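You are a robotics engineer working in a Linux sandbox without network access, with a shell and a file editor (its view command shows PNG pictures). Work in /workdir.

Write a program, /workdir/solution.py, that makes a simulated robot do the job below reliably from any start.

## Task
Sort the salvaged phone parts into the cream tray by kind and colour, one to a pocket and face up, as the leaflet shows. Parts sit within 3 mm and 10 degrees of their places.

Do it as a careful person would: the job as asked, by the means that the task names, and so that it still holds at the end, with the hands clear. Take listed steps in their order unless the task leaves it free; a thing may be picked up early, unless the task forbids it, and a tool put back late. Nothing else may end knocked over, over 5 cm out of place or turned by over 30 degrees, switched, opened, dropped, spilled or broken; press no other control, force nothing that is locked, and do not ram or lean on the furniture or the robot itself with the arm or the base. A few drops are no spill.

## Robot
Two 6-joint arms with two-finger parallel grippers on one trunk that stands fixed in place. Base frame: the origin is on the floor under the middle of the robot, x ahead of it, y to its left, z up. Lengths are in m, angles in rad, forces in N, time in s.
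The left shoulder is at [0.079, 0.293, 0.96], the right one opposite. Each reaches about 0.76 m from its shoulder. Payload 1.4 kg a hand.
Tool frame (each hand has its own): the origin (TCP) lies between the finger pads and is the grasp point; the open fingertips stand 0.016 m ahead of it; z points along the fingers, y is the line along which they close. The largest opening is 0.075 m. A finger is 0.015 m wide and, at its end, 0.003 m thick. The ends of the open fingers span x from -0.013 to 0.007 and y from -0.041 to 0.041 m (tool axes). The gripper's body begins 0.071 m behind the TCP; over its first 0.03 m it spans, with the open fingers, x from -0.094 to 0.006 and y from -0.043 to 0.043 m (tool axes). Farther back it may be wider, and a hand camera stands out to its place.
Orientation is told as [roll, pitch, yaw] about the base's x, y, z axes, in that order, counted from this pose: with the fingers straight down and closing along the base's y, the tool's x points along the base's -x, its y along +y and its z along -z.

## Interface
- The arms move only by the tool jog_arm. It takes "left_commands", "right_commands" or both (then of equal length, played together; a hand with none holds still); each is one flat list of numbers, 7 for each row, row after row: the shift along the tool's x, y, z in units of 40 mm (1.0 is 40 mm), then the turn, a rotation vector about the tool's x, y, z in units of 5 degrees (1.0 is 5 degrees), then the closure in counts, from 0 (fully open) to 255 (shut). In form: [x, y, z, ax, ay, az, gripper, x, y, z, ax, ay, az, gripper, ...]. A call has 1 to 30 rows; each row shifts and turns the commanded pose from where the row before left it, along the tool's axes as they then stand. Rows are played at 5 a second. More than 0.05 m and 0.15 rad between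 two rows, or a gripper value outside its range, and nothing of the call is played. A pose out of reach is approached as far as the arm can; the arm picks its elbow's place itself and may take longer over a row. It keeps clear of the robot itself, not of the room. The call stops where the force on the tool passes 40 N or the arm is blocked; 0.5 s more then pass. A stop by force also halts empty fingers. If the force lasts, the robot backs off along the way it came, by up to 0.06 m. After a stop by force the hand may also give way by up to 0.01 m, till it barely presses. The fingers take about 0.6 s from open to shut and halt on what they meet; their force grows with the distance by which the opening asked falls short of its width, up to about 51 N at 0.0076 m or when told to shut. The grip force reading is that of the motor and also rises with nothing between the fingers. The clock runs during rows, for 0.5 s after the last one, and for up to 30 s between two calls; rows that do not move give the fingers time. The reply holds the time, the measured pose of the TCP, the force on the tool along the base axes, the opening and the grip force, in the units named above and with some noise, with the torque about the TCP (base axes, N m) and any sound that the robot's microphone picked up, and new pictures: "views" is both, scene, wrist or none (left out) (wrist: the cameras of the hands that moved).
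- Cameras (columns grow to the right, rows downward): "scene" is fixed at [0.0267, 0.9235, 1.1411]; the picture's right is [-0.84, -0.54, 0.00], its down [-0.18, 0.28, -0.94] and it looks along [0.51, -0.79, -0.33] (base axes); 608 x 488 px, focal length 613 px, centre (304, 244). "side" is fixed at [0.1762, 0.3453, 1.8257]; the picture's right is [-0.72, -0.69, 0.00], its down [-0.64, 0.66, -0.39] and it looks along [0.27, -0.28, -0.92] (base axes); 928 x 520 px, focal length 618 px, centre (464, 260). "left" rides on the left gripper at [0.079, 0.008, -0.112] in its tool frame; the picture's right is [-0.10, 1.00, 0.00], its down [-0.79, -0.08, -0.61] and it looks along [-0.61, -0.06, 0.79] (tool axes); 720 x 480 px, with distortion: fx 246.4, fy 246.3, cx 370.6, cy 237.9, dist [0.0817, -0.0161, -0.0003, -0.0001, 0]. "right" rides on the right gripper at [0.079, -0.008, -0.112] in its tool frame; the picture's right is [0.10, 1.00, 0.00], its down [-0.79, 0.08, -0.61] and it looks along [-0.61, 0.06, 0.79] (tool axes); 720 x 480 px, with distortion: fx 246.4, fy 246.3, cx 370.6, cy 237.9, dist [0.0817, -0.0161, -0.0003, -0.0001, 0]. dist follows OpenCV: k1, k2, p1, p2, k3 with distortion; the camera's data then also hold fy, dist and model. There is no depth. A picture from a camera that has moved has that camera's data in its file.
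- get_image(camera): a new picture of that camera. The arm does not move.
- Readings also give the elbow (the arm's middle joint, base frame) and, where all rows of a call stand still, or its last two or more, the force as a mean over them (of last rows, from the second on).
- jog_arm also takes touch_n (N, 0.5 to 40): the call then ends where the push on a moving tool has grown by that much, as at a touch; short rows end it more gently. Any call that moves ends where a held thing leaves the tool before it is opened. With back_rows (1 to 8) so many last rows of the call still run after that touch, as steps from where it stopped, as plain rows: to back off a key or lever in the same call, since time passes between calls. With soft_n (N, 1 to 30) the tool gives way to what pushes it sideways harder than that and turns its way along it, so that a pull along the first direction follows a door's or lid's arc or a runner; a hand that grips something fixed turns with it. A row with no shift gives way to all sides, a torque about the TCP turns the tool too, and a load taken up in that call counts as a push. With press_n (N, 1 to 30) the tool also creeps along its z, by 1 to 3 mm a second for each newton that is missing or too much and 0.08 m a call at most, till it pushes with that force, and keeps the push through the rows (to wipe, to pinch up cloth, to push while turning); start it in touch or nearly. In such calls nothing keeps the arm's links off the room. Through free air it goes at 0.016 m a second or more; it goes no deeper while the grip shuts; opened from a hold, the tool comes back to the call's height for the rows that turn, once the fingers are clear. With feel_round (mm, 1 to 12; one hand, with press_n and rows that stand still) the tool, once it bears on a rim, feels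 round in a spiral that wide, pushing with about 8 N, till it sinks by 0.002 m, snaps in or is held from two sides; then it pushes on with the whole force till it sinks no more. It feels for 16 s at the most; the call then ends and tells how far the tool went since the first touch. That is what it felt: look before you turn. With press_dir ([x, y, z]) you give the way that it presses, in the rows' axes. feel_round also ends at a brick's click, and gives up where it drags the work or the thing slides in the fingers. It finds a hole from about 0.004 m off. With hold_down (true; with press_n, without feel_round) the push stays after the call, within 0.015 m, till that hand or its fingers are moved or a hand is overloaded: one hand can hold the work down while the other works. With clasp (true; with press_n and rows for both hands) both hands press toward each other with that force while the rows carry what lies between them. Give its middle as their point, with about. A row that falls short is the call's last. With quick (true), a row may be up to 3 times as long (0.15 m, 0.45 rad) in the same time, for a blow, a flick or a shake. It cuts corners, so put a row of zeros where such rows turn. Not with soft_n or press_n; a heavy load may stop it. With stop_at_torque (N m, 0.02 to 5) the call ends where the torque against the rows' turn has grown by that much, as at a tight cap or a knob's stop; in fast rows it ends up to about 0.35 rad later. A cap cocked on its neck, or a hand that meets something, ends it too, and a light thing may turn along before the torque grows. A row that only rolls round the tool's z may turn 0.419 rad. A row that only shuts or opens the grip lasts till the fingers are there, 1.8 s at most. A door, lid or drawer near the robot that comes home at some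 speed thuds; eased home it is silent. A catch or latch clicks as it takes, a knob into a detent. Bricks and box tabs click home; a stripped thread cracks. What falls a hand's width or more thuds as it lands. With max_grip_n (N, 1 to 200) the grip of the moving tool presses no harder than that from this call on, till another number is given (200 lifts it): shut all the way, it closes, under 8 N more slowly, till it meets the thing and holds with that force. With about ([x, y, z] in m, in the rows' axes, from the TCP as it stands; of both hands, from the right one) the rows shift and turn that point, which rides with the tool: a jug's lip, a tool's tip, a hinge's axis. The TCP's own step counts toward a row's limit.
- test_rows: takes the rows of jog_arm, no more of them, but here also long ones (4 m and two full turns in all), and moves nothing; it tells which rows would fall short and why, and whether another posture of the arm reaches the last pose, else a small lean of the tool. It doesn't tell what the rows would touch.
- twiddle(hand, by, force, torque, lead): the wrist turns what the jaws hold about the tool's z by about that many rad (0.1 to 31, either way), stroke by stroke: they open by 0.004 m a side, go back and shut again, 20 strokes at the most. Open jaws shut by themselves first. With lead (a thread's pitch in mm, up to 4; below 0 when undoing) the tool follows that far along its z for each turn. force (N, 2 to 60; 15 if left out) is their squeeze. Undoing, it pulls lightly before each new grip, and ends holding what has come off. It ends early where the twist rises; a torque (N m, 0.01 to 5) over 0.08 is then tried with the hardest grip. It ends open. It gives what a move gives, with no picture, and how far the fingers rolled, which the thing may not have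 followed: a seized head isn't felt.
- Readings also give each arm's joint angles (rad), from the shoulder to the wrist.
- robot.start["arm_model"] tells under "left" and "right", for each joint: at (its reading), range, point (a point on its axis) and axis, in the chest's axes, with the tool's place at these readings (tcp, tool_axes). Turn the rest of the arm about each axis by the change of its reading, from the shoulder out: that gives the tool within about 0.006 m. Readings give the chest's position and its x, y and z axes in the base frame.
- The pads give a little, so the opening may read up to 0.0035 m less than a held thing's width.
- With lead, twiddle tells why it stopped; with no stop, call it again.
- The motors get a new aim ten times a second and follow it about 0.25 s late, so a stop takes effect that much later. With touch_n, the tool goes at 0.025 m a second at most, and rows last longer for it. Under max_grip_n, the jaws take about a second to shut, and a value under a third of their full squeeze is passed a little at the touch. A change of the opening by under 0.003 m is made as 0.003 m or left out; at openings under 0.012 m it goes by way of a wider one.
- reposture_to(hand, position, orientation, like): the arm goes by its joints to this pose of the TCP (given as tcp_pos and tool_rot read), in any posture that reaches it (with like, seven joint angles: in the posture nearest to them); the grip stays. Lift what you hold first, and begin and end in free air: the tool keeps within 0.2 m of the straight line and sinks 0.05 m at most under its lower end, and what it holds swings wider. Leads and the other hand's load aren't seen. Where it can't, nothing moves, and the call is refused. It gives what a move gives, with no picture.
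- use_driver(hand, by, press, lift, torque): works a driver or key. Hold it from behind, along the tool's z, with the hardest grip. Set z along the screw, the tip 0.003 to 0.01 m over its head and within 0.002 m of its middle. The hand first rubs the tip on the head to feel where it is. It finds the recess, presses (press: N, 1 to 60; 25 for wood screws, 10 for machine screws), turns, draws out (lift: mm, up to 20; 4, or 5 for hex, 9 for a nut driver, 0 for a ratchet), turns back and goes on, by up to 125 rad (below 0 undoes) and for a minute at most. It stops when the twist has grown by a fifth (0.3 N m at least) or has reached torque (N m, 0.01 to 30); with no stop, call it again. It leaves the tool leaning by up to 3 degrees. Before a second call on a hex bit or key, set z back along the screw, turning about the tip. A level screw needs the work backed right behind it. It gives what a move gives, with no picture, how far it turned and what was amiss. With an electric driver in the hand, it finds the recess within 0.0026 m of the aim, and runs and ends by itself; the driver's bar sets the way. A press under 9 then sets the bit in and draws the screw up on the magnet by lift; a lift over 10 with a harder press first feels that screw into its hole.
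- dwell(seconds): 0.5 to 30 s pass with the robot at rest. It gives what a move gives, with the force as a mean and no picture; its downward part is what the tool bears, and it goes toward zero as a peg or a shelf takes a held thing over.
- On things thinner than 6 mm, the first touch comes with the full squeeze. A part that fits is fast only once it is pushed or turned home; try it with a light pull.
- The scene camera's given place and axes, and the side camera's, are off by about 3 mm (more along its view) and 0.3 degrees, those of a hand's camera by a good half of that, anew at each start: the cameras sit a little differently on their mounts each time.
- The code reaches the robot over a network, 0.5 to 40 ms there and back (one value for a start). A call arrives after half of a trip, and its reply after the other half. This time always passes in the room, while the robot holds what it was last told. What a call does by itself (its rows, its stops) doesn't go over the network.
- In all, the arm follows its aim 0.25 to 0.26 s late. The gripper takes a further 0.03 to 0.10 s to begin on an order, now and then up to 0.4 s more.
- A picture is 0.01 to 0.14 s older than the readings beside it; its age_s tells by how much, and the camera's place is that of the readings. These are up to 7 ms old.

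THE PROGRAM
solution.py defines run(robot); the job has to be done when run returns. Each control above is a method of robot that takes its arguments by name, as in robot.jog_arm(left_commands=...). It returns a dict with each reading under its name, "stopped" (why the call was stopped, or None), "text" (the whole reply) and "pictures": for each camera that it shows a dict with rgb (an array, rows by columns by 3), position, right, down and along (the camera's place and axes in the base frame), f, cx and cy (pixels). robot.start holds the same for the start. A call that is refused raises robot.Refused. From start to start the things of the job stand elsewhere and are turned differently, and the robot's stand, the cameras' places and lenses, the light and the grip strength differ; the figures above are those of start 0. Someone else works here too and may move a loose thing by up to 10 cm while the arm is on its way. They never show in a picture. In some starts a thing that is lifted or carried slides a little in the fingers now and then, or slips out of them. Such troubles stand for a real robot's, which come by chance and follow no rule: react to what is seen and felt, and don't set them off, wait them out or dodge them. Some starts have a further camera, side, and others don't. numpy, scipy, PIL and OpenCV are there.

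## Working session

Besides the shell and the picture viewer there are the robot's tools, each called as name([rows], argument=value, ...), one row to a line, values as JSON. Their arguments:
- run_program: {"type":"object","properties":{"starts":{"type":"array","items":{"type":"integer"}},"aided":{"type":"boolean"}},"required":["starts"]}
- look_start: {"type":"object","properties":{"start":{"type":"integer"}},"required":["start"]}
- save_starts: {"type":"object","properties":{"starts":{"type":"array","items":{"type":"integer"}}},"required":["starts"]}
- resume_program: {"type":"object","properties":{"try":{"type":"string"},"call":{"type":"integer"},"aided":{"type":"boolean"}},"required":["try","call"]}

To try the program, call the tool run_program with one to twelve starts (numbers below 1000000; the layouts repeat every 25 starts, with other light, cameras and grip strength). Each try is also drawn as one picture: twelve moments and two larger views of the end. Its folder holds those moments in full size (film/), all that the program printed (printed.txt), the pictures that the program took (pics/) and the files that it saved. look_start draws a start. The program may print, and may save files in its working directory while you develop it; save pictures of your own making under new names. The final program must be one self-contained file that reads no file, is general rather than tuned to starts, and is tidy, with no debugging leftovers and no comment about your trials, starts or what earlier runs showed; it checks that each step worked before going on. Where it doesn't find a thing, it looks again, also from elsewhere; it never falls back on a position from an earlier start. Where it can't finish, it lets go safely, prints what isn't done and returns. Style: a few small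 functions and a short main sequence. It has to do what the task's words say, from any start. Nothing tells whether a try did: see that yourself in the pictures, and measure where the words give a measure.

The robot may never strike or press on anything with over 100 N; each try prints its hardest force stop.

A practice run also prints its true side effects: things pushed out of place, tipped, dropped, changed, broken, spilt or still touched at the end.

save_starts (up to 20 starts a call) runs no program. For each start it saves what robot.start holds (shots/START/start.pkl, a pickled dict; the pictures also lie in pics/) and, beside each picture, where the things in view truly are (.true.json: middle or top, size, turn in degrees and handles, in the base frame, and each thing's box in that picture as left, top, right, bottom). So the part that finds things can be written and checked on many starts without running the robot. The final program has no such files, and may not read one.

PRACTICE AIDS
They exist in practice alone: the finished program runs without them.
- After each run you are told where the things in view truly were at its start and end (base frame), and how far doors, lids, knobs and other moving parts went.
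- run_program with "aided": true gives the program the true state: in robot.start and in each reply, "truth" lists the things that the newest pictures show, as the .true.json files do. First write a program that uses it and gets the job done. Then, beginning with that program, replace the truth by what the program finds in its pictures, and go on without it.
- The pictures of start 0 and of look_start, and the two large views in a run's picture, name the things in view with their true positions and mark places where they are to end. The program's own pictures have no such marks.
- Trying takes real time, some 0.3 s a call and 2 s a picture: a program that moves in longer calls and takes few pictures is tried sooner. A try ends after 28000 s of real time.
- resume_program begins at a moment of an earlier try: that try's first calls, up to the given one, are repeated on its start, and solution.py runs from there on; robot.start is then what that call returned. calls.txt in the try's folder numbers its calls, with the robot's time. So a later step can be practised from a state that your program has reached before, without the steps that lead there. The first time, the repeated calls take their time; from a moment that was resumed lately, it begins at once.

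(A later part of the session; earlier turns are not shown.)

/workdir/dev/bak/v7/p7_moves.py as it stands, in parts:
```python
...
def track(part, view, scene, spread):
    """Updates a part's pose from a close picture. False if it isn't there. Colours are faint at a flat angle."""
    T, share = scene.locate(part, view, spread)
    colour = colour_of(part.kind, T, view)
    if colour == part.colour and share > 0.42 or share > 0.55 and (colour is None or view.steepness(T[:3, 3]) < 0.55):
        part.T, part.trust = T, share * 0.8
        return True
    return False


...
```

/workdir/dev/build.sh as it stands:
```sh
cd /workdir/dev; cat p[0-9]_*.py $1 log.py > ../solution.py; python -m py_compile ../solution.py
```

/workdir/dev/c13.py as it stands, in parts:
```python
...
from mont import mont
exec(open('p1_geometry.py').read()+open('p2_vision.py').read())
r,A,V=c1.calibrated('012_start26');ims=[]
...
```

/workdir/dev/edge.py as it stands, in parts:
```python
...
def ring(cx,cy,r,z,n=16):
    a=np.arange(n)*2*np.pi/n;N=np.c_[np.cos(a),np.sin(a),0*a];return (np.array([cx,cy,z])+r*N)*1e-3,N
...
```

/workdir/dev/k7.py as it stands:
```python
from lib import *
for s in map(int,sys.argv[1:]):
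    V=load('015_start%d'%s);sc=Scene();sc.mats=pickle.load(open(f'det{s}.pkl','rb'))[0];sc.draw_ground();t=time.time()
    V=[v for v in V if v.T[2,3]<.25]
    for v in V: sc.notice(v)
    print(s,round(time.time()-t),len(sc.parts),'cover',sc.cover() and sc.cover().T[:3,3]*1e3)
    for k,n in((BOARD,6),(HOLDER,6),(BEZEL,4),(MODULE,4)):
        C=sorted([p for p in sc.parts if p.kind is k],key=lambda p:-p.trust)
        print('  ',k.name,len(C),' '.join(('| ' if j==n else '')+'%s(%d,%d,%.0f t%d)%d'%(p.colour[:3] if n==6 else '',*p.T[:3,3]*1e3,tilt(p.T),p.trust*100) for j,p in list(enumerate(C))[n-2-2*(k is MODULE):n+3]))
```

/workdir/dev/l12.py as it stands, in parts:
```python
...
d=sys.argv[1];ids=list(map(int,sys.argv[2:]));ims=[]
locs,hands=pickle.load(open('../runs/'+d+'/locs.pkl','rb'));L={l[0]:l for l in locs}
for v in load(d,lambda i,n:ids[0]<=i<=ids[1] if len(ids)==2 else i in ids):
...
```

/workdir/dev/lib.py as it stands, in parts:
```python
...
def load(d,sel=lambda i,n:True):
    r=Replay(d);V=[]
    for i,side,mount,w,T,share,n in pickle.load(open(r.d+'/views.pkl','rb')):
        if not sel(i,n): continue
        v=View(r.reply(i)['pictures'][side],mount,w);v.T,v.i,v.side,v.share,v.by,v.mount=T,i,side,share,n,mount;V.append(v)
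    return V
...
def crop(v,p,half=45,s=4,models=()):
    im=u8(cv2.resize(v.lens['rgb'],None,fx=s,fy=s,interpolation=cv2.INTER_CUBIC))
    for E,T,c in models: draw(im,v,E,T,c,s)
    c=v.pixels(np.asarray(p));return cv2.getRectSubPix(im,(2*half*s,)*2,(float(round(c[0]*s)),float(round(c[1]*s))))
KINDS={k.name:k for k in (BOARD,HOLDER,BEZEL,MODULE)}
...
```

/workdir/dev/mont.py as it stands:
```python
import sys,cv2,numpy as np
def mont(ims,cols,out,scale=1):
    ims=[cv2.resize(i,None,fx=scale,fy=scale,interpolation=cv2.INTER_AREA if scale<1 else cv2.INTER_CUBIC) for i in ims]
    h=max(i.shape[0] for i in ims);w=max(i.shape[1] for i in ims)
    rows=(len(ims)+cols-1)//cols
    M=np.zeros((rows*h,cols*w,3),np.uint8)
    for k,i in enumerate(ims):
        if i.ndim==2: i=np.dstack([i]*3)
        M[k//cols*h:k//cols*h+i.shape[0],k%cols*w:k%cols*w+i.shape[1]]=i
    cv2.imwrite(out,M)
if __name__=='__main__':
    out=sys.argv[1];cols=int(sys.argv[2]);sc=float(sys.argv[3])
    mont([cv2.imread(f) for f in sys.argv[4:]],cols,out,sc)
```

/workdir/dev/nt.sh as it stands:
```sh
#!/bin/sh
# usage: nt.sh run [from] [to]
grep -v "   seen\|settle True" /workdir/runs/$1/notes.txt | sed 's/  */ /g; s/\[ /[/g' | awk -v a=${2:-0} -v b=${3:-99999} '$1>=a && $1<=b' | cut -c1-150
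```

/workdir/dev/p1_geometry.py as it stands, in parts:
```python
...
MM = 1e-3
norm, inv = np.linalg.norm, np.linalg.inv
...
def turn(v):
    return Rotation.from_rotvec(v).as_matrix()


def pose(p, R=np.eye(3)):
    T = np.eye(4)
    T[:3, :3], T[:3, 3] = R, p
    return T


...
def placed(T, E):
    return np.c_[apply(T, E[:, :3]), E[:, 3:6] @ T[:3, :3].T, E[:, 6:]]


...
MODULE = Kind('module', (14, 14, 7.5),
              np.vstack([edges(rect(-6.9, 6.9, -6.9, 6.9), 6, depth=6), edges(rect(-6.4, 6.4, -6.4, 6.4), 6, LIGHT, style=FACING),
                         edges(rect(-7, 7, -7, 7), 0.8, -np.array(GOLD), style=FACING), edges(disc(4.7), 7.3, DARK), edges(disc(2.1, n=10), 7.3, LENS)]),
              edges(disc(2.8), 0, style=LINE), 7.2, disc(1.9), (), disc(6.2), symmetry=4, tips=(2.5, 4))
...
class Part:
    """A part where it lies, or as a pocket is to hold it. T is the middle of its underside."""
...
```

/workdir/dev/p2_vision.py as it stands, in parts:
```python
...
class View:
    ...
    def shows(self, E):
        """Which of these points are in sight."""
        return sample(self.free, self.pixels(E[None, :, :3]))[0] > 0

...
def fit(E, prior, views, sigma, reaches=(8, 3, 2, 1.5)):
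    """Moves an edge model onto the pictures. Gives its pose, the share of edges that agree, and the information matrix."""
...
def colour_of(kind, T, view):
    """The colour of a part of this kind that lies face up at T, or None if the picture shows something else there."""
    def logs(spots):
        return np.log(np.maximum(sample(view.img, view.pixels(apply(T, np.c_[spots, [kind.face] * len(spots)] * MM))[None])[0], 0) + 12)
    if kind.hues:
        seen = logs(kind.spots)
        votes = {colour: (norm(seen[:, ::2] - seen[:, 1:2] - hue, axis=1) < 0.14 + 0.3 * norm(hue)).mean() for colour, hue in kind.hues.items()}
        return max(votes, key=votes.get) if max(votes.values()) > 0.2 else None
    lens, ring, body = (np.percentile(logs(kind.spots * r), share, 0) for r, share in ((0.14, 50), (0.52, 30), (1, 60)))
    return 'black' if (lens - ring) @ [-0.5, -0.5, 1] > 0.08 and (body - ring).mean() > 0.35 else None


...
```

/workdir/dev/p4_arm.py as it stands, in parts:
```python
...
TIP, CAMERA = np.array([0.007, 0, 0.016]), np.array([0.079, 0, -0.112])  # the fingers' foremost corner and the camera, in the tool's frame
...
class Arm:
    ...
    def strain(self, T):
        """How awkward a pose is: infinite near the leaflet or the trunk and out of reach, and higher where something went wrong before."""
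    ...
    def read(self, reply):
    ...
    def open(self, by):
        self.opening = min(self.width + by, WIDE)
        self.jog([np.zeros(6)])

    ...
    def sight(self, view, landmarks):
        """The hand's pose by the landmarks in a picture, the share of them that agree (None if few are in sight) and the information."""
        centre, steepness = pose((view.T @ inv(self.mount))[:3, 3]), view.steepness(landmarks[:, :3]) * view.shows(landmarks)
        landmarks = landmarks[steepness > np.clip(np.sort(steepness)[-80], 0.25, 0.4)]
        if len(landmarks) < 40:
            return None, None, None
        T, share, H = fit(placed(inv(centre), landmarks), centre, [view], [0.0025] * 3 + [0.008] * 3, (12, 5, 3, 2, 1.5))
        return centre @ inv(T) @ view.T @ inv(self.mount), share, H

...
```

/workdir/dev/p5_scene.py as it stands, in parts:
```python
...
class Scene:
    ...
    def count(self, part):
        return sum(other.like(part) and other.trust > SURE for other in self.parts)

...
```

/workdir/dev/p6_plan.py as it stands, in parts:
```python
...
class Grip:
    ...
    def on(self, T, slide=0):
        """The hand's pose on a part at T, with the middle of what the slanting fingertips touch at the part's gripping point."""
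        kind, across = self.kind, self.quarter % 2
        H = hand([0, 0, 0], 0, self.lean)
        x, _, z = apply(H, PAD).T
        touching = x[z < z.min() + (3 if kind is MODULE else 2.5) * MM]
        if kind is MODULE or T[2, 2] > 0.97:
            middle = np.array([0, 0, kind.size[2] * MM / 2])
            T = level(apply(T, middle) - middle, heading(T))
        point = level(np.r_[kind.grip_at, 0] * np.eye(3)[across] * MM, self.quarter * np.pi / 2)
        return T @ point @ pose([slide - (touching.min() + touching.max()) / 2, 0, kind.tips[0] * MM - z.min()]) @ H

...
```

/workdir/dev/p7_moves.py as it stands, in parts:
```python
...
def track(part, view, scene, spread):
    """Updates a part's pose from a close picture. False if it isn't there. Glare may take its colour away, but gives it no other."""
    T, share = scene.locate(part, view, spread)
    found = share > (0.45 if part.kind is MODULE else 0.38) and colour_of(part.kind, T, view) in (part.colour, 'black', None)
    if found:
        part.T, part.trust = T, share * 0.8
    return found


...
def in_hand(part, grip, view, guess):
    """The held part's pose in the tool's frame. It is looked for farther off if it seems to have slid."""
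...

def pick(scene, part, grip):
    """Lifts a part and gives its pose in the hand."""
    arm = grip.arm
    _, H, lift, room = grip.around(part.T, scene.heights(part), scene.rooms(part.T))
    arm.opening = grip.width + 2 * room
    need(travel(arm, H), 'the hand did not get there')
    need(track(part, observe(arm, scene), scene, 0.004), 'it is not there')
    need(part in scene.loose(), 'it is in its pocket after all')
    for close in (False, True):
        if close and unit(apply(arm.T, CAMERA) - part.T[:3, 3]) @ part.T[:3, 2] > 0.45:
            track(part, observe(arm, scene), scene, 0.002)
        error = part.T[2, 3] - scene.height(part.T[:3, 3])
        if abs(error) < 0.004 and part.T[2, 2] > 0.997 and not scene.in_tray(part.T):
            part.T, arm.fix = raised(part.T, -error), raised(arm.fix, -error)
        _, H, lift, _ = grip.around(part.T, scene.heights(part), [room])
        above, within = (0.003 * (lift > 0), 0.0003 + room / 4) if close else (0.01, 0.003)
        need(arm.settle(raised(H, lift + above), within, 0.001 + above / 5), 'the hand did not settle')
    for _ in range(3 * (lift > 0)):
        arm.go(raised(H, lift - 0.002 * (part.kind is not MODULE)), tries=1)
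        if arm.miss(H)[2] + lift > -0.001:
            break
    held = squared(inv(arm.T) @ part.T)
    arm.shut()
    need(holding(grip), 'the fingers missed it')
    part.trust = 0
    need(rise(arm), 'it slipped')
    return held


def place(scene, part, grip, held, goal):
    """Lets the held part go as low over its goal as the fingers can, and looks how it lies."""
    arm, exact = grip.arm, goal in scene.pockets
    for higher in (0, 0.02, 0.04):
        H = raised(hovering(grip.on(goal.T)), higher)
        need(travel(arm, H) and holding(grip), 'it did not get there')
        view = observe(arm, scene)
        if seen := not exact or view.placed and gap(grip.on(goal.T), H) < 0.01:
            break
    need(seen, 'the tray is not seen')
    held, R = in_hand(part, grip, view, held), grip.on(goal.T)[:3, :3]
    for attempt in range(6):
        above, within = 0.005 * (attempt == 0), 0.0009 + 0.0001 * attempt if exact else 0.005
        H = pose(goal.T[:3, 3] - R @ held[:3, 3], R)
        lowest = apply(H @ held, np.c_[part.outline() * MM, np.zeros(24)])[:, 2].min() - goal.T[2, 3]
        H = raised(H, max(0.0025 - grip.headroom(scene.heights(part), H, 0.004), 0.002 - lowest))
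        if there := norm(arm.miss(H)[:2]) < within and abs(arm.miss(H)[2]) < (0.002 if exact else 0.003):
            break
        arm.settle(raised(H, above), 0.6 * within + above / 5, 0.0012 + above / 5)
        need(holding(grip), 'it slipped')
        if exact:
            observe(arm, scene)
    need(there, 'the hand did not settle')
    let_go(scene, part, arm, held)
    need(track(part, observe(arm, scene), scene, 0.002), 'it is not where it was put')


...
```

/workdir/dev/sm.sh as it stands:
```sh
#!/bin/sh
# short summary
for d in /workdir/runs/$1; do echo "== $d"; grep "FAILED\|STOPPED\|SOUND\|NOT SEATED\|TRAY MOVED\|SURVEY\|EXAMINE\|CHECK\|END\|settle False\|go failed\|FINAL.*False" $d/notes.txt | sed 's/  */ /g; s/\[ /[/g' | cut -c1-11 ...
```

```bash
cd /workdir/dev; mkdir -p bak/v8; cp p[0-9]_*.py log.py bak/v8/; cat > sub.py <<'EOF'
def sub(f,*pairs):
    s=open('/workdir/dev/'+f).read()
    for a,b in zip(pairs[::2],pairs[1::2]):
        assert s.count(a)==1,(f,s.count(a),a)
        s=s.replace(a,b)
    open('/workdir/dev/'+f,'w').write(s)
EOF
cat > e.py <<'EOF'
from sub import sub
sub('p2_vision.py',
'''    lens, ring, body = (np.percentile(logs(kind.spots * r), share, 0) for r, share in ((0.14, 50), (0.52, 30), (1, 60)))
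    return 'black' if (lens - ring) @ [-0.5, -0.5, 1] > 0.08 and (body - ring).mean() > 0.35 else None
''','''    lens, ring, body = (logs(kind.spots * r) for r in (0.14, 0.54, 0.95))
    plain = np.percentile(norm(ring[:, ::2] - ring[:, 1:2], axis=1), 75) < 0.25 and ((body - ring).mean(1) > 0.15).mean() > 0.7
    return 'black' if plain and (np.median(lens, 0) - np.percentile(ring, 30, 0)) @ [-0.5, -0.5, 1] > 0.08 else None
''')
sub('p4_arm.py',
'''        T, share, H = fit(placed(inv(centre), landmarks), centre, [view], [0.0025] * 3 + [0.008] * 3, (12, 5, 3, 2, 1.5))
''','''        near, far = (fit(placed(inv(centre), landmarks), centre, [view], np.repeat([0.0025, 0.008], 3) * spread, (*reaches, 5, 3, 2, 1.5))
                     for spread, reaches in ((1, [12]), (2, [20, 8])))
        T, share, H = far if far[1] > max(near[1] + 0.15, 0.5 if len(landmarks) > 100 else 0.65) else near
''')
sub('p6_plan.py','if kind is MODULE or T[2, 2] > 0.97:','if T[2, 2] > (0.93 if kind is MODULE else 0.97):')
sub('p7_moves.py',
'''    found = share > (0.45 if part.kind is MODULE else 0.38) and colour_of(part.kind, T, view) in (part.colour, 'black', None)
''','''    colour = colour_of(part.kind, T, view)
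    found = share > (0.38 if part.kind is not MODULE else 0.42 if colour else 0.58) and colour in (part.colour, 'black', None)
''',
'''    held, R = in_hand(part, grip, view, held), grip.on(goal.T)[:3, :3]
''','''    held = in_hand(part, grip, view, held)
    R = levelling(arm, grip.on(goal.T), held)
''',
'''scene, 0.002), 'it is not where it was put')''','''scene, 0.004), 'it is not where it was put')''',
'''def pick(scene, part, grip):''','''def levelling(arm, H, held):
    """The hand's axes near the pose H that bring a part which has pivoted between the pads as near to level as the arm allows."""
    tilt = np.cross((H @ held)[:3, 2], [0, 0, 1]) @ H[:3, 1]
    poses = [H @ pose(TIP) @ pose(np.zeros(3), turn([0, share * tilt, 0])) @ pose(-TIP) for share in (1, 0.7, 0.4) if abs(tilt) > 0.12]
    return next((T for T in poses if arm.strain(T) < np.inf), H)[:3, :3]


def pick(scene, part, grip):''')
EOF
python e.py; grep -h "in hand" ../runs/02[1-6]*/notes.txt | sed 's/  */ /g; s/\[ /[/g' | awk '{gsub(/[\[\]]/,""); t=$8; if (t<0) t=-t; if (t>60) print}' | head -30; grep -h -c "in hand" ../runs/02[1-6]*/notes.txt | paste -sd+ | bc
```

```text
501 in hand 0.5 0.1 0.6 4.8 89.7 -7.1 0.54 wide 0.7 0.3 98.9 0.55 view 500
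1084 in hand 1.2 -0. 0.2 -0.7 -98.8 0.9 0.53 wide 1.1 -0.1 -164.5 0.65 view 1083
409 in hand 0.2 -0. -0. -2.8 -94.7 0.5 0.64 wide 0. 0.1 -114.2 0.67 view 408bash: bc: command not found
```

```bash
cd /workdir/dev; sed -i 's/if abs(tilt) > 0.12\]/if abs(tilt) > 0.15]/' p7_moves.py; (OMP_NUM_THREADS=1 python k7.py 29 35 39 > o1.txt &  OMP_NUM_THREADS=1 python k7.py 43 45 47 > o2.txt; wait); cat o1.txt o2.txt | cut -c1-200; sh build.sh
```

```text
29 48 21 cover None
   board 7 blu(77,-363,3 t0)45 gre(129,359,3 t1)43 | bla(80,-99,1 t7)16
   holder 6 pur(80,-270,3 t0)59 pur(129,267,3 t0)58
   bezel 4 (-53,261,3 t1)78 (-167,-270,3 t0)72
   module 4 (-152,47,-7 t0)86 (-221,374,-7 t0)81 (31,310,-4 t0)71 (237,-282,-7 t0)59
35 45 21 cover [ 142.5 -384.7   -5.4]
   board 7 gre(103,352,3 t0)40 gre(40,352,3 t0)38 | bla(43,154,9 t6)15
   holder 6 yel(-142,354,9 t33)55 pur(101,259,3 t0)53
   bezel 4 (-149,-363,3 t0)74 (-82,259,3 t1)70
   module 4 (-186,79,-7 t0)85 (6,419,-7 t0)65 (142,-384,-5 t14)51 (-128,369,-7 t35)37
39 44 20 cover [ -23.5 -348.4   -4.9]
   board 6 gre(155,362,3 t0)41 blu(103,-339,4 t0)40
   holder 6 yel(-20,-336,6 t37)51 pur(156,270,3 t0)39
   bezel 4 (-138,-239,3 t1)67 (-82,-240,3 t1)65
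   module 4 (-211,110,-7 t0)82 (44,417,-7 t0)74 (-126,313,-4 t0)73 (-23,-348,-5 t44)45
43 47 21 cover [ 154.1 -305.5    3.3]
   board 9 gre(39,352,3 t0)42 blu(143,-389,3 t0)38 | bla(155,-294,3 t0)16 blu(218,-319,-2 t0)15 bla(38,-97,3 t1)15
   holder 4 
   bezel 4 (-27,-279,3 t1)68 (-41,-371,3 t1)66
   module 4 (-127,433,-7 t0)77 (80,196,-7 t0)71 (-114,325,-4 t0)65 (154,-305,3 t0)57
45 53 21 cover [ 91.9 260.6   3.1]
   board 7 blu(80,-335,3 t0)40 blu(15,-337,3 t0)31 | gre(38,3,4 t0)16
   holder 6 pur(79,-241,3 t0)42 pur(88,252,3 t0)33
   bezel 4 (-169,-252,3 t0)57 (-170,-344,3 t0)52
   module 4 (-101,390,-4 t0)75 (-31,-452,-7 t0)57 (182,256,-7 t0)54 (91,260,3 t0)48
47 46 22 cover [112.  260.7  -1.6]
   board 8 gre(41,359,3 t0)34 gre(105,359,3 t0)34 | bla(76,-98,4 t0)15 gre(79,0,2 t8)15
   holder 6 yel(-140,359,3 t0)56 pur(103,267,3 t0)24
   bezel 4 (-45,-266,3 t0)73 (-80,266,3 t0)65
   module 4 (-153,26,-7 t0)65 (109,-231,-4 t0)58 (52,212,-5 t13)46 (111,260,-2 t9)44
```

run_program(starts=[50,54,64,68])

```text
start 50: the program ran to its end; ended at 1222 s after 727 calls; force stops 0; side effects: none; picture: runs/027_start50/film.png
truly, at the start (base frame, m): charge port board middle [0.572, -0.244, 0.732], turned 81.0 degrees; charge port board middle [0.637, -0.241, 0.732], turned -103.0 degrees; charge port board middle [0.596, 0.469, 0.732], turned 106.0 degrees; charge port board middle [0.658, 0.474, 0.732], turned 106.0 degrees; charge port board middle [0.609, 0.378, 0.732], turned -79.0 degrees; charge port board middle [0.473, 0.456, 0.732], turned -91.0 degrees; dual sim holder middle [0.504, -0.156, 0.731], turned -89.0 degrees; dual sim holder middle [0.571, -0.152, 0.731], turned 94.0 degrees; dual sim holder middle [0.51, -0.249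, 0.731], turned 91.0 degrees; dual sim holder middle [0.415, 0.451, 0.731], turned -105.0 degrees; dual sim holder middle [0.634, -0.148, 0.731], turned -98.0 degrees; dual sim holder middle [0.664, 0.383, 0.731], turned 80.0 degrees; camera bezel middle [0.386, -0.163, 0.731], turned -105.0 degrees; camera module middle [0.347, 0.237, 0.724], turned -137.0 degrees; camera bezel middle [0.387, -0.255, 0.731], turned -75.0 degrees; camera module middle [0.349, 0.106, 0.724], turned 101.0 degrees
truly, at the end (base frame, m): charge port board middle [0.577, 0.209, 0.729], turned -89.0 degrees; charge port board middle [0.616, 0.21, 0.729], turned -89.0 degrees; charge port board middle [0.617, 0.109, 0.729], turned -89.0 degrees; charge port board middle [0.577, 0.11, 0.729], turned -92.0 degrees; charge port board middle [0.617, 0.01, 0.729], turned -92.0 degrees; charge port board middle [0.578, 0.01, 0.729], turned -90.0 degrees; dual sim holder middle [0.522, 0.044, 0.728], turned -89.0 degrees; dual sim holder middle [0.522, -0.014, 0.728], turned -88.0 degrees; dual sim holder middle [0.487, 0.045, 0.728], turned -89.0 degrees; dual sim holder middle [0.487, -0.014, 0.728], turned -90.0 degrees; dual sim holder middle [0.452, 0.045, 0.728], turned -90.0 degrees; dual sim holder middle [0.452, -0.014, 0.728], turned -91.0 degrees; camera bezel middle [0.46, 0.153, 0.728], turned -2.0 degrees; camera module middle [0.511, 0.208, 0.731], turned -90.0 degrees; camera bezel middle [0.461, 0.108, 0.728], turned 0.0 degrees; camera module middle [0.46, 0.245, 0.731], turned 180.0 degrees
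Trouble with a blue board: it is not there.
Trouble with a black board: the fingers missed it.
All parts are in their pockets.

start 54: the program ran to its end; ended at 1142 s after 716 calls; force stops 0; side effects: none; picture: runs/027_start54/film.png
truly, at the start (base frame, m): charge port board middle [0.492, -0.302, 0.732], turned 78.0 degrees; charge port board middle [0.557, -0.303, 0.732], turned -107.0 degrees; charge port board middle [0.545, 0.417, 0.732], turned 102.0 degrees; charge port board middle [0.608, 0.419, 0.732], turned 103.0 degrees; charge port board middle [0.553, 0.326, 0.732], turned -82.0 degrees; charge port board middle [0.422, 0.412, 0.732], turned -94.0 degrees; dual sim holder middle [0.43, -0.21, 0.731], turned -92.0 degrees; dual sim holder middle [0.497, -0.21, 0.731], turned 91.0 degrees; dual sim holder middle [0.43, -0.303, 0.731], turned 87.0 degrees; dual sim holder middle [0.364, 0.41, 0.731], turned -109.0 degrees; dual sim holder middle [0.56, -0.21, 0.731], turned -101.0 degrees; dual sim holder middle [0.609, 0.327, 0.731], turned 77.0 degrees; camera bezel middle [0.312, -0.21, 0.731], turned -108.0 degrees; camera module middle [0.259, 0.433, 0.724], turned 19.0 degrees; camera bezel middle [0.307, -0.301, 0.731], turned -78.0 degrees; camera module middle [0.715, -0.222, 0.724], turned 130.0 degrees
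truly, at the end (base frame, m): charge port board middle [0.526, 0.16, 0.729], turned -91.0 degrees; charge port board middle [0.566, 0.159, 0.729], turned -90.0 degrees; charge port board middle [0.566, 0.059, 0.729], turned -91.0 degrees; charge port board middle [0.527, 0.06, 0.729], turned -91.0 degrees; charge port board middle [0.566, -0.04, 0.729], turned -90.0 degrees; charge port board middle [0.527, -0.04, 0.729], turned -88.0 degrees; dual sim holder middle [0.472, -0.064, 0.728], turned -88.0 degrees; dual sim holder middle [0.471, -0.005, 0.728], turned -91.0 degrees; dual sim holder middle [0.437, -0.006, 0.728], turned -90.0 degrees; dual sim holder middle [0.437, -0.065, 0.728], turned -89.0 degrees; dual sim holder middle [0.402, -0.006, 0.728], turned -88.0 degrees; dual sim holder middle [0.402, -0.064, 0.728], turned -87.0 degrees; camera bezel middle [0.412, 0.103, 0.728], turned -89.0 degrees; camera module middle [0.411, 0.194, 0.731], turned -86.0 degrees; camera bezel middle [0.412, 0.057, 0.728], turned -91.0 degrees; camera module middle [0.41, 0.158, 0.731], turned -90.0 degrees
Trouble with a module: the fingers missed it.
All parts are in their pockets.

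start 64: the program ran to its end; ended at 2419 s after 1263 calls; force stops 0; side effects: none; picture: runs/027_start64/film.png
truly, at the start (base frame, m): charge port board middle [0.519, -0.326, 0.732], turned 77.0 degrees; charge port board middle [0.583, -0.329, 0.732], turned -108.0 degrees; charge port board middle [0.571, 0.369, 0.732], turned 102.0 degrees; charge port board middle [0.634, 0.371, 0.732], turned 103.0 degrees; charge port board middle [0.579, 0.278, 0.732], turned -82.0 degrees; charge port board middle [0.449, 0.365, 0.732], turned -94.0 degrees; dual sim holder middle [0.459, -0.232, 0.731], turned -93.0 degrees; dual sim holder middle [0.526, -0.234, 0.731], turned 89.0 degrees; dual sim holder middle [0.457, -0.329, 0.736], turned 85.0 degrees; dual sim holder middle [0.39, 0.363, 0.731], turned -109.0 degrees; dual sim holder middle [0.589, -0.236, 0.731], turned -102.0 degrees; dual sim holder middle [0.635, 0.279, 0.731], turned 77.0 degrees; camera bezel middle [0.341, -0.229, 0.731], turned -110.0 degrees; camera module middle [0.354, 0.321, 0.727], turned 96.0 degrees; camera bezel middle [0.333, -0.321, 0.731], turned -80.0 degrees; camera module middle [0.448, -0.342, 0.731], turned -13.0 degrees
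truly, at the end (base frame, m): charge port board middle [0.527, 0.109, 0.729], turned -88.0 degrees; charge port board middle [0.566, 0.11, 0.729], turned -89.0 degrees; charge port board middle [0.566, 0.01, 0.729], turned -90.0 degrees; charge port board middle [0.527, 0.009, 0.729], turned -89.0 degrees; charge port board middle [0.566, -0.091, 0.729], turned -90.0 degrees; charge port board middle [0.527, -0.091, 0.729], turned -90.0 degrees; dual sim holder middle [0.472, -0.055, 0.728], turned -89.0 degrees; dual sim holder middle [0.472, -0.114, 0.728], turned -90.0 degrees; dual sim holder middle [0.436, -0.055, 0.728], turned -90.0 degrees; dual sim holder middle [0.436, -0.115, 0.728], turned -91.0 degrees; dual sim holder middle [0.401, -0.055, 0.728], turned -91.0 degrees; dual sim holder middle [0.402, -0.115, 0.728], turned -89.0 degrees; camera bezel middle [0.411, 0.052, 0.728], turned -91.0 degrees; camera module middle [0.462, 0.106, 0.731], turned 89.0 degrees; camera bezel middle [0.41, 0.007, 0.728], turned 174.0 degrees; camera module middle [0.441, -0.342, 0.73], turned -13.0 degrees
Trouble with a black board: it slipped.
Trouble with a module: the fingers missed it.
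Trouble with a yellow holder: the hand did not settle.
Trouble with a purple holder: it is not there.
Trouble with a purple holder: the fingers missed it.
Trouble with a bezel: it is not there.
Trouble with a bezel: it did not get there.
Trouble with a bezel: it did not get there.
Not done: no module in its pocket.

start 68: the program ran to its end; ended at 1044 s after 634 calls; force stops 0; side effects: none; picture: runs/027_start68/film.png
truly, at the start (base frame, m): charge port board middle [0.571, -0.329, 0.732], turned 72.0 degrees; charge port board middle [0.636, -0.336, 0.732], turned -112.0 degrees; charge port board middle [0.469, 0.411, 0.732], turned 101.0 degrees; charge port board middle [0.532, 0.411, 0.732], turned 101.0 degrees; charge port board middle [0.474, 0.319, 0.732], turned -84.0 degrees; charge port board middle [0.346, 0.41, 0.732], turned -96.0 degrees; dual sim holder middle [0.519, -0.23, 0.731], turned -98.0 degrees; dual sim holder middle [0.586, -0.238, 0.731], turned 85.0 degrees; dual sim holder middle [0.51, -0.324, 0.731], turned 81.0 degrees; dual sim holder middle [0.288, 0.41, 0.731], turned -111.0 degrees; dual sim holder middle [0.648, -0.244, 0.731], turned -107.0 degrees; dual sim holder middle [0.53, 0.319, 0.731], turned 75.0 degrees; camera bezel middle [0.401, -0.219, 0.731], turned -114.0 degrees; camera module middle [0.302, 0.492, 0.724], turned 69.0 degrees; camera bezel middle [0.387, -0.31, 0.731], turned -84.0 degrees; camera module middle [0.579, -0.244, 0.736], turned 61.0 degrees
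truly, at the end (base frame, m): charge port board middle [0.516, 0.16, 0.729], turned -92.0 degrees; charge port board middle [0.477, 0.159, 0.729], turned -89.0 degrees; charge port board middle [0.477, 0.06, 0.729], turned -91.0 degrees; charge port board middle [0.516, 0.059, 0.729], turned -88.0 degrees; charge port board middle [0.517, -0.041, 0.729], turned -89.0 degrees; charge port board middle [0.476, -0.041, 0.729], turned -89.0 degrees; dual sim holder middle [0.422, -0.005, 0.728], turned -89.0 degrees; dual sim holder middle [0.421, -0.064, 0.728], turned -90.0 degrees; dual sim holder middle [0.386, -0.005, 0.728], turned -91.0 degrees; dual sim holder middle [0.387, -0.065, 0.728], turned -88.0 degrees; dual sim holder middle [0.352, -0.064, 0.728], turned -92.0 degrees; dual sim holder middle [0.352, -0.005, 0.728], turned -89.0 degrees; camera bezel middle [0.413, 0.057, 0.728], turned -91.0 degrees; camera module middle [0.361, 0.195, 0.731], turned 3.0 degrees; camera bezel middle [0.361, 0.058, 0.728], turned -1.0 degrees; camera module middle [0.361, 0.157, 0.731], turned -90.0 degrees
All parts are in their pockets.
```

```bash
cd /workdir/dev; ./sm.sh '027*' 60; for s in 50 54 68; do grep FINAL ../runs/027_start$s/notes.txt | tail -8 | sed 's/  */ /g' | cut -c1-110; done
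```

```text
== /workdir/runs/027_start50
3 SURVEY left
29 SURVEY right
75 FAILED it is not there
75 EXAMINE [-156.2 -43.5 -6.9]
242 TRAY MOVED [3. -0.3 0. 0. 0. 9.1]
246 FAILED the fingers missed it
247 EXAMINE [-56.9 354.1 0. ]
285 TRAY MOVED [1.3 1.5 0. 0. 0. 4.8]
305 LIES black board [-4.7 0.2 2.8 0.4 150.3 -10. ] NOT SEATED
548 LIES bezel [6.8 1.1 1.5 4.3 -96.5 53.5] NOT SEATED
589 LIES bezel [-4.9 -0.4 0.9 -2.2 112.7 34.1] NOT SEATED
711 CHECK
727 END 679 s
== /workdir/runs/027_start54
3 SURVEY left
29 SURVEY right
97 TRAY MOVED [4.7 1.6 0. 0. 0. -0.8]
103 TRAY MOVED [4.7 1.9 0. 0. 0. 0.2]
263 TRAY MOVED [5.9 4.3 0. 0. 0. -1. ]
269 TRAY MOVED [5.7 4.6 0. 0. 0. -0.4]
294 TRAY MOVED [1.4 1.1 0. 0. 0. -0. ]
323 TRAY MOVED [5.5 6.1 0. 0. 0. 0.3]
329 TRAY MOVED [6.2 5.8 0. 0. 0. -0.8]
344 TRAY MOVED [3.3 1.5 0. 0. 0. 0.4]
415 TRAY MOVED [7.9 5.5 0. 0. 0. 0.5]
418 TRAY MOVED [7.8 6.4 0. 0. 0. 1.4]
425 TRAY MOVED [1.7 1.2 0. 0. 0. -1.4]
491 TRAY MOVED [1. 3.3 0. 0. 0. 0.4]
493 TRAY MOVED [1.1 3.1 0. 0. 0. 1.7]
502 TRAY MOVED [1.1 3.1 0. 0. 0. 0.6]
505 TRAY MOVED [1.3 3.3 0. 0. 0. -0.4]
559 LIES module [2.9 -0.5 1.7 -195.7 -206.4 1622.8] NOT SEATED
584 settle False 16 [-0.7 -0.1 -0.4 -4. -198.8 -5.8]
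601 settle False 16 [-0.5 -0.1 0.3 -3.8 -196.9 -17.3]
659 FAILED the fingers missed it
660 EXAMINE [241.5 -280.1 0. ]
702 CHECK
716 END 631 s
== /workdir/runs/027_start64
3 SURVEY left
29 SURVEY right
94 TRAY MOVED [3.5 3. 0. 0. 0. -2.4]
101 TRAY MOVED [3.5 2.8 0. 0. 0. -1.1]
147 TRAY MOVED [3.1 3. 0. 0. 0. -2.4]
150 TRAY MOVED [3. 3. 0. 0. 0. -2.]
166 LIES green board [2.5 -0.1 1.8 9.1 -143.8 83.4] NOT SEATED
215 TRAY MOVED [2.5 1.8 0. 0. 0. -3.6]
218 TRAY MOVED [3.3 1.5 0. 0. 0. -5.5]
296 LIES black board [2.6 -0.8 0.9 -2.8 -58.7 3.1] NOT SEATED
311 STOPPED stopped in row 2 (right hand): the held thing left the tool; the commanded pose is now the measure
311 settle False 1 [-0.6 0.1 -0.6 -1.7 -0.5 -13.9]
311 FAILED it slipped
320 EXAMINE [-157. -46.7 -7. ]
326 SURVEY right
349 SURVEY left
404 TRAY MOVED [4.2 2.9 0. 0. 0. -4.1]
410 TRAY MOVED [4.1 2.6 0. 0. 0. -3. ]
415 TRAY MOVED [-3.5 4.6 0. 0. 0. -2.4]
423 TRAY MOVED [1.7 0.6 0. 0. 0. 0.4]
454 FAILED the fingers missed it
455 EXAMINE [-40.4 -352.7 0. ]
462 SURVEY right
485 SURVEY left
507 EXAMINE [-26.5 -346.4 -4.3]
534 settle False 16 [1.4 -1.4 6.8 5.5 65. -2.3]
534 FAILED the hand did not settle
534 EXAMINE [-17.8 -331.1 3. ]
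561 TRAY MOVED [2.5 1.7 0. 0. 0. -2.8]
569 TRAY MOVED [3.2 1.9 0. 0. 0. -3.4]
616 FAILED it is not there
616 EXAMINE [110.1 -245.7 2.4]
687 TRAY MOVED [3.1 1.5 0. 0. 0. -2.9]
689 TRAY MOVED [2.4 2.4 0. 0. 0. -2.2]
692 go failed True [-0.7 -0.3 4.6 -19.2 15.4 2.3]
692 go failed True [-0.7 -0.3 4.6 -19.2 15.4 2.3]
692 go failed True [-0.7 -0.3 4.6 -19.2 15.4 2.3]
693 FAILED the fingers missed it
694 EXAMINE [-155.2 -23.9 0. ]
705 TRAY MOVED [2.5 2.2 0. 0. 0. -2.9]
707 TRAY MOVED [2.9 1.7 0. 0. 0. -4.1]
796 FAILED it is not there
796 EXAMINE [-144.1 -330.9 2.8]
829 STOPPED stopped in row 16 (right hand): the held thing left the tool; the commanded pose is now the measur
829 go failed False [-17.4 -41.8 2.2 5.1 2.9 218.9]
829 FAILED it did not get there
834 EXAMINE [-153.5 -80.3 -7. ]
851 STOPPED stopped in row 20 (right hand): the held thing left the tool; the commanded pose is now the measur
851 go failed False [-1.7 -6.2 -0.1 -19. 8.9 -91.5]
851 FAILED it did not get there
852 EXAMINE [-67.5 -9.3 0. ]
950 SURVEY left
973 SURVEY right
995 SURVEY right
1018 SURVEY left
1040 SURVEY left
1063 SURVEY right
1085 SURVEY right
1108 SURVEY left
1130 SURVEY left
== /workdir/runs/027_start68
3 SURVEY left
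29 SURVEY right
294 EXAMINE [152.9 -305.7 3.1]
620 CHECK
634 END 577 s
725 FINAL bezel bezel [ 0.8 0.8 -0. 2.8 0.5 9.2] 0.64 True
725 FINAL bezel bezel [ -0.8 -1.1 0.3 18.6 2.1 1582. ] 0.52 True
725 FINAL bezel bezel [ -0.6 0.1 -0.1 9.6 9.6 1538.2] 0.59 True
725 FINAL bezel bezel [ -0.1 0.9 -0.1 9.3 8.6 1567.7] 0.64 True
725 FINAL module module [ 1.1 -1.1 0.3 -7.6 -9.5 1581.8] 0.54 True
725 FINAL module module [ -0.2 0.7 -0.1 -8.8 -9.3 1566.6] 0.53 True
725 FINAL module module [ -0.6 -0.5 -0.1 -3.1 -3.9 1573.2] 0.58 True
725 FINAL module module [ -0.2 -0.1 0.1 -1.5 0.8 1619.6] 0.5 True
715 FINAL bezel bezel [-0.6 -0.1 -0.1 2.5 10.2 -1.7] 0.6 True
715 FINAL bezel bezel [ 0.2 0.4 0. 4.9 10.3 -11.5] 0.63 True
715 FINAL bezel bezel [ 0.5 -0.1 0. 1.9 5.3 34.6] 0.6 True
715 FINAL bezel bezel [ 0.8 -0. -0.1 8.1 3.7 -24.1] 0.63 True
715 FINAL module module [ 0.3 -0.5 0.2 -11.3 -6.1 1535.5] 0.58 True
715 FINAL module module [ 0.9 0.9 0.6 -3.7 -2.6 3.4] 0.61 True
715 FINAL module module [ 0.7 -0.6 0.2 8.2 -5.2 -1503.1] 0.62 True
715 FINAL module module [ -0.4 0.7 0.1 4.2 -1.1 -3124.2] 0.53 True
633 FINAL bezel bezel [ 0.1 -0.6 0. -7.1 11.3 6. ] 0.64 True
633 FINAL bezel bezel [ 0.5 0.5 0.3 8.9 5.7 1561.5] 0.62 True
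633 FINAL bezel bezel [ 1.1 -0.4 -0. 8.5 9.8 1591. ] 0.6 True
633 FINAL bezel bezel [ -0.1 0.8 0.1 12.7 3. 1559.4] 0.69 True
633 FINAL module module [ -0.9 -0.9 0. 1.5 1.9 -119.8] 0.57 True
633 FINAL module module [ -1. 0.2 0.1 -1.3 1.8 -128.5] 0.58 True
633 FINAL module module [ 0.8 -0.2 -0.1 0.3 -13.7 33.1] 0.57 True
633 FINAL module module [ 0.1 -0.1 0. 2.6 -3. -1557.5] 0.49 True
```

```bash
cd /workdir/dev; ./nt.sh 027_start64 425 545; ./nt.sh 027_start64 925 1000 | head -30
```

```text
426 obs 0.67 [0.3 0. -2. ]
431 obs 0.64 [0.6 0.3 -1.9]
431 RELEASE red holder [-0. 0.8 5.4 -6.7 -36.3 6.1] tip z 6.1
434 obs 0.65 [-0.1 0.4 -2.4]
434 locate holder red share 0.65 moved [-0.2 -0.3 0.6 -12.8] z 0.6 tilt 0.8 | loc 0.65 [-0.1 0.4 -2.4] view 433
434 LIES red holder [-0.2 0.5 0.6 -11. -9.4 -6.9] seated
434 PLAN module [-26.5 -346.4 -4.3 448.8 -622.3 1264.7] 0.79 ('right', 0, 3, 0) to [-155. -150. 0.] s 4.9
438 locate module black share 0.84 moved [-0.6 -1.2 2.9 -10.5] z -1.4 tilt 42.1 | loc 0.72 [0.8 -0.9 2.7] view 437
440 locate module None share 0.74 moved [-4.5 -3.8 5.4 -57. ] z 4.0 tilt 40.8 | loc 0.69 [0.8 -0.3 2.5] view 439
454 shut 7.8 tip [-40.4 -352.7 8. ]
454 FAILED the fingers missed it
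455 EXAMINE [-40.4 -352.7 0. ]
462 there bezel [-143.9 -329.1 2.9 -18.3 0.8 171.1] 0.79 False
462 there yellow holder [-18. -330.8 3.3 -9.9 -6.3 3007. ] 0.69 False
462 SURVEY right
484 mats {'left': array([33.7, 313.7, 33.9]), 'right': array([-20.1, -288.5, -23.8])}
485 SURVEY left
503 refind False share 0.27 1.6 s view 502
507 mats {'left': array([30.8, 313.8, 33.1]), 'right': array([-20.1, -288.5, -23.8])}
507 EXAMINE [-26.5 -346.4 -4.3]
514 there bezel [-144.1 -330.9 2.8 7.4 -3. 179.5] 0.84 False
514 there bezel [-80. -240.1 3.5 1.7 3.4 1330.3] 0.8 False
514 there yellow holder [-18.2 -330.7 3. -11.4 -0.9 3002.6] 0.69 False
514 PLAN yellow holder [-18.2 -330.7 3. -11.4 -0.9 3002.6] 0.69 ('right', 8, 2, 2) to [-155. -10. -1570.8] s 3.2
516 locate holder yellow share 0.85 moved [0.3 -0.1 0.1 3.1] z 3.1 tilt 0.7 | loc 0.6 [0.3 -0.1 1.3] view 515
518 locate holder yellow share 0.78 moved [0. -0.2 -0.2 -0.6] z 2.8 tilt 0.8 | loc 0.55 [2.1 -0.5 0.8] view 517
534 settle False 16 [1.4 -1.4 6.8 5.5 65. -2.3]
534 FAILED the hand did not settle
534 EXAMINE [-17.8 -331.1 3. ]
541 refind False share 0.22 2.0 s view 540
543 there bezel [-80. -240.1 3.5 1.7 3.4 1330.3] 0.8 False
543 there yellow holder [-18.4 -331.5 3.4 -17.2 1.7 3004.3] 0.66 False
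543 PLAN yellow holder [-18.4 -331.5 3.4 -17.2 1.7 3004.3] 0.66 ('right', 27, 2, 2) to [-155. -10. -1570.8] s 1.7
545 locate holder yellow share 0.76 moved [0.8 1. -0.9 -0.5] z 2.5 tilt 0.1 | loc 0.58 [0.8 -0. 1.5] view 544
925 obs 0.62 [0.1 0.5 0.1]
925 locate module black share 0.61 moved [-0.5 -1. 0.2 -51.2] z 0.2 tilt 0.2 | loc 0.62 [0.1 0.5 0.1] view 924
925 LIES module [-0.1 -0.6 0.2 -0.6 -3.6 -36.9] seated
925 PLAN module [45.6 419.2 -6.9 10. -11.3 405.9] 0.79 ('left', 16, 0, 0) to [-65.1 137.5 -4.1] s 1.3
927 locate module black share 0.82 moved [1.6 0.3 -0. -35.9] z -6.9 tilt 0.3 | loc None view 926
929 locate module black share 0.73 moved [-0.8 -0.2 -0.1 25. ] z -7.1 tilt 0.3 | loc None view 928
932 shut 13.2 tip [41.2 416.9 -5.4]
935 obs 0.58 [-0.1 -0.1 1.3]
935 in hand [-0.3 -0.1 -0.5 -1.4 -12.4 2.3] 0.58 wide [0.2 -1.4 -24.6] 0.58 view 934
938 obs 0.6 [0.5 0.4 0.3]
947 obs 0.57 [0.7 0.2 1.1]
947 RELEASE module [0.7 -0.6 5.1 -6.5 4.9 -17.8] tip z 6.9
950 obs 0.55 [0.4 0.2 0.2]
950 locate module black share 0.67 moved [-0.6 0.6 0.1 8.4] z 0.1 tilt 0.5 | loc 0.55 [0.4 0.2 0.2] view 949
950 LIES module [0.1 0. 0.1 -6.5 -4.7 -9.4] seated
950 SURVEY left
972 mats {'left': array([34.6, 314.3, 28.6]), 'right': array([-20.1, -288.5, -23.8])}
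973 SURVEY right
995 mats {'left': array([34.6, 314.3, 28.6]), 'right': array([-18. , -287.7, -27.4])}
995 SURVEY right
```

```bash
cd /workdir/dev; cat > l14.py <<'EOF'
from lib import *
# crops around a world point: RUN x y z ids...
d=sys.argv[1];p=np.array(list(map(float,sys.argv[2:5])))*MM;ids=list(map(int,sys.argv[5:]));ims=[]
locs,hands=pickle.load(open('../runs/'+d+'/locs.pkl','rb'));L={l[0]:l for l in locs}
for v in load(d,lambda i,n:ids[0]<=i<=ids[1] if len(ids)==2 else i in ids):
    if not v.shows(p[None])[0]: continue
    M=[(Part(KINDS[L[v.i][1]],L[v.i][2],None).edges,L[v.i][5],(0,255,0))] if v.i in L else []
    im=crop(v,p,48,4,M);cv2.putText(im,str(v.i),(3,14),0,.5,(255,255,255));ims.append(im)
rm=os.path.exists('m1.png') and os.remove('m1.png')
mont(ims[:12],4,'m1.png')
EOF
python l14.py 027_start64 -28 -347 2 437 439 456 458 460 508 510 512
```

```text
(no output)
```

View /workdir/dev/m1.png

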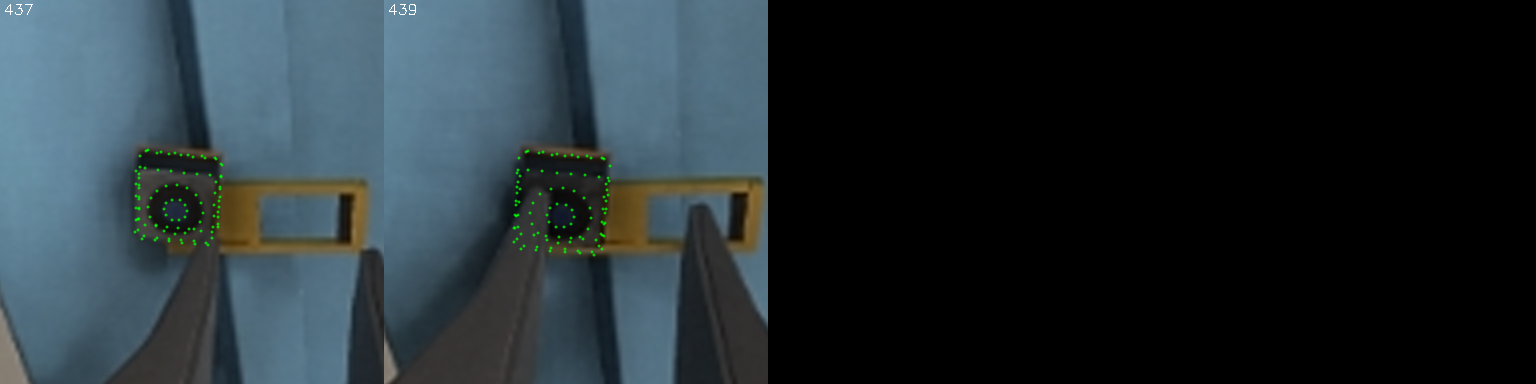

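```bash
cd /workdir/dev; ./nt.sh 027_start54 540 690 | cut -c1-140; echo; ./nt.sh 027_start50 232 250
```

```text
543 locate module black share 0.84 moved [0.9 3. 0.2 2. ] z -6.7 tilt 0.4 | loc 0.67 [-2.3 -1. -0.1] view 542
545 locate module black share 0.74 moved [-0.2 -0.3 0.1 -13.7] z -6.9 tilt 0.2 | loc 0.63 [-2.5 -1.2 0.3] view 544
547 shut 13.4 tip [-154.5 56.6 -6. ]
550 obs 0.67 [-0.1 1.5 0.8]
550 in hand [0.2 -0. -0. -1.4 -30.3 1.8] 0.65 wide [0.1 -0.1 -56.8] 0.65 view 549
553 obs 0.62 [-0.2 1.7 -0.1]
556 obs 0.61 [0. 1.6 0.4]
556 RELEASE module [0.3 0.1 5.5 -40.2 -34.7 1572.6] tip z 7.2
559 obs 0.63 [-0.5 2. 0.1]
559 locate module black share 0.78 moved [2.6 -0.6 1.7 59.1] z 1.7 tilt 14.6 | loc 0.63 [-0.5 2. 0.1] view 558
559 LIES module [2.9 -0.5 1.7 -195.7 -206.4 1622.8] NOT SEATED
559 PLAN module [-13.1 138.4 1.7 -195.7 -206.5 1622.4] 0.62 ('left', 16, 3, 0) to [-16.1 138.8 -0.4] s 1.6
561 locate module black share 0.77 moved [0.2 0. -0.1 24.4] z 1.6 tilt 14.8 | loc 0.64 [-1.1 1.6 0.6] view 560
563 locate module black share 0.75 moved [0.2 0.1 -0. -38.2] z 1.6 tilt 15.2 | loc 0.63 [-0.6 1.4 1.1] view 562
565 shut 13.4 tip [-17.7 139.4 3.1]
568 obs 0.65 [-0.6 2.1 0.2]
568 in hand [0.9 -0. 0.7 0.8 49.8 0.5] 0.55 wide [2.8 -1.7 117.2] 0.62 view 567
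584 settle False 16 [-0.7 -0.1 -0.4 -4. -198.8 -5.8]
585 obs 0.63 [-0. 1.3 0.4]
601 settle False 16 [-0.5 -0.1 0.3 -3.8 -196.9 -17.3]
602 obs 0.6 [-0.3 1.2 0.5]
602 RELEASE module [-0.1 -0.2 3.2 -158.8 -153. 1547.1] tip z 6.0
605 obs 0.62 [-0.7 1.4 -0.1]
605 locate module black share 0.58 moved [0.4 -0.3 0. -24.6] z 0.0 tilt 0.1 | loc 0.62 [-0.7 1.4 -0.1] view 604
605 LIES module [0.3 -0.5 0. -1.5 -0.4 1528.2] seated
605 PLAN module [31.7 310.9 -3.8 -3.9 -6.9 52.2] 0.71 ('left', 16, 0, 0) to [-16.1 100.6 -0.4] s 1.2
607 locate module black share 0.77 moved [1.5 2.8 -0.1 10.1] z -3.9 tilt 0.3 | loc 0.58 [0.7 1.1 0.3] view 606
609 refind False share 0.28 2.6 s view 608
609 locate module black share 0.72 moved [-0.3 0.3 0.1 -1.5] z -3.9 tilt 0.4 | loc 0.28 [-2.2 -4.7 2.4] view 608
611 shut 13.2 tip [29.3 314.1 -2.2]
614 obs 0.62 [-1. 1.3 0.2]
614 in hand [-0.6 -0. -0.5 1.8 -1.7 -3. ] 0.6 wide [0.3 -2.1 7.5] 0.6 view 613
617 obs 0.63 [-0.8 0.9 0. ]
622 obs 0.59 [-0.5 1. 0.5]
622 RELEASE module [-0.1 0. 3.7 -12.9 1.8 6.4] tip z 5.7
625 obs 0.61 [-1. 1.3 0.5]
625 locate module black share 0.68 moved [1.4 0.8 0.1 -11.3] z 0.1 tilt 0.4 | loc 0.61 [-1. 1.3 0.5] view 624
625 LIES module [1.3 0.8 0.1 -6.2 -4.6 -5. ] seated
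625 PLAN module [-221.2 374.7 -6.8 -2.3 6.1 330.8] 0.95 ('left', 0, 1, 0) to [-67.2 138.9 -0.4] s 0.9
627 locate module black share 0.85 moved [3.1 -2.8 0.3 -2.1] z -6.6 tilt 0.5 | loc None view 626
630 locate module black share 0.69 moved [-0.3 0.1 0.5 1.3] z -6.5 tilt 0.7 | loc None view 629
635 shut 13.2 tip [-214.7 366.3 -2.9]
638 obs 0.62 [1.9 1.5 -0.1]
638 in hand [2.4 -0.2 1.3 0.6 -10.5 -0.3] 0.59 wide [3.2 0.1 1.6] 0.6 view 637
640 obs 0.55 [1.5 1.2 -0.6]
647 obs 0.56 [1.2 1.3 -0.9]
647 RELEASE module [-0.3 -0.1 2.8 18.4 -17.5 -1567.9] tip z 7.2
650 obs 0.6 [1.1 1.2 -0.6]
650 locate module black share 0.73 moved [1. -0.4 0.2 87.4] z 0.2 tilt 0.6 | loc 0.6 [1.1 1.2 -0.6] view 649
650 LIES module [0.7 -0.5 0.2 6.1 -9.3 -1480.5] seated
650 PLAN module [233.4 -281.6 -7. 0.4 0.7 730. ] 0.64 ('right', 50, 0, 1) to [-155. -10. 0.] s 3.4
653 locate module black share 0.68 moved [6.9 2.7 0.1 -23.7] z -6.9 tilt 0.1 | loc None view 652
659 shut 0.0 tip [241.5 -280.1 -1.1]
659 FAILED the fingers missed it
660 EXAMINE [241.5 -280.1 0. ]
665 there module [236.2 -284.1 -6.9 -2.6 -7.2 1045.9] 0.54 False
665 PLAN module [236.2 -284.1 -6.9 -2.6 -7.2 1045.9] 0.54 ('right', 50, 3, 1) to [-155. -10. 0.] s 2.4
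668 locate module black share 0.71 moved [-1. -1.4 0.1 17.2] z -6.8 tilt 0.4 | loc None view 667
671 shut 13.4 tip [234.6 -286.6 -5.3]
675 obs 0.53 [0.1 -1.5 -3.1]
675 in hand [1.4 0.2 0.9 -0.4 74.7 -3.7] 0.54 wide [1.2 0.3 24.8] 0.51 view 674
683 obs 0.56 [0. 0.6 -1.7]
683 locate module black share 0.64 moved [2.3 2.3 0.2 -33.9] z -6.8 tilt 0.6 | loc 0.56 [0. 0.6 -1.7] view 682
683 LIES module [1.3 2.1 0.2 -2.2 -17.5 3118.1] False
683 PLAN module [-153.7 -7.9 -6.8 -2.2 -17.5 3118.1] 0.51 ('left', 8, 2, 0) to [-67.2 100.7 -0.4] s 1.3
686 locate module black share 0.84 moved [0.2 -1.1 -0.1 35. ] z -6.9 tilt 0.2 | loc 0.63 [-0.1 1.4 -1. ] view 685
688 locate module black share 0.85 moved [0.1 0. 0.2 5.9] z -6.8 tilt 0.4 | loc 0.62 [1. 1.7 -1.2] view 687

233 obs 0.81 [-0.6 -0. -1.7]
236 obs 0.77 [-0.8 0.2 -1.7]
236 RELEASE black board [-0.1 0.4 7.4 7. -6.5 -17.3] tip z 6.5
239 obs 0.61 [-1. 0.1 -2.5]
239 locate board black share 0.7 moved [1.4 -0.5 -0.1 -13.6] z -0.1 tilt 0.5 | loc 0.61 [-1. 0.1 -2.5] view 238
239 LIES black board [1.4 -0.1 -0.1 8. 3.9 -30.8] seated
239 PLAN black board [-57.1 347.5 2.9 2. 2.2 -9.9] 0.69 ('left', 36, 0, 0) to [47.8 -100.3 0. ] s 0.9
242 TRAY MOVED [3. -0.3 0. 0. 0. 9.1]
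242 locate board black share 0.64 moved [-1.9 3.2 -0.5 0. ] z 2.4 tilt 0.7 | loc 0.44 [0.1 0.9 -2.1] view 241
246 shut 0.0 tip [-56.9 354.1 8.6]
246 FAILED the fingers missed it
247 EXAMINE [-56.9 354.1 0. ]
```

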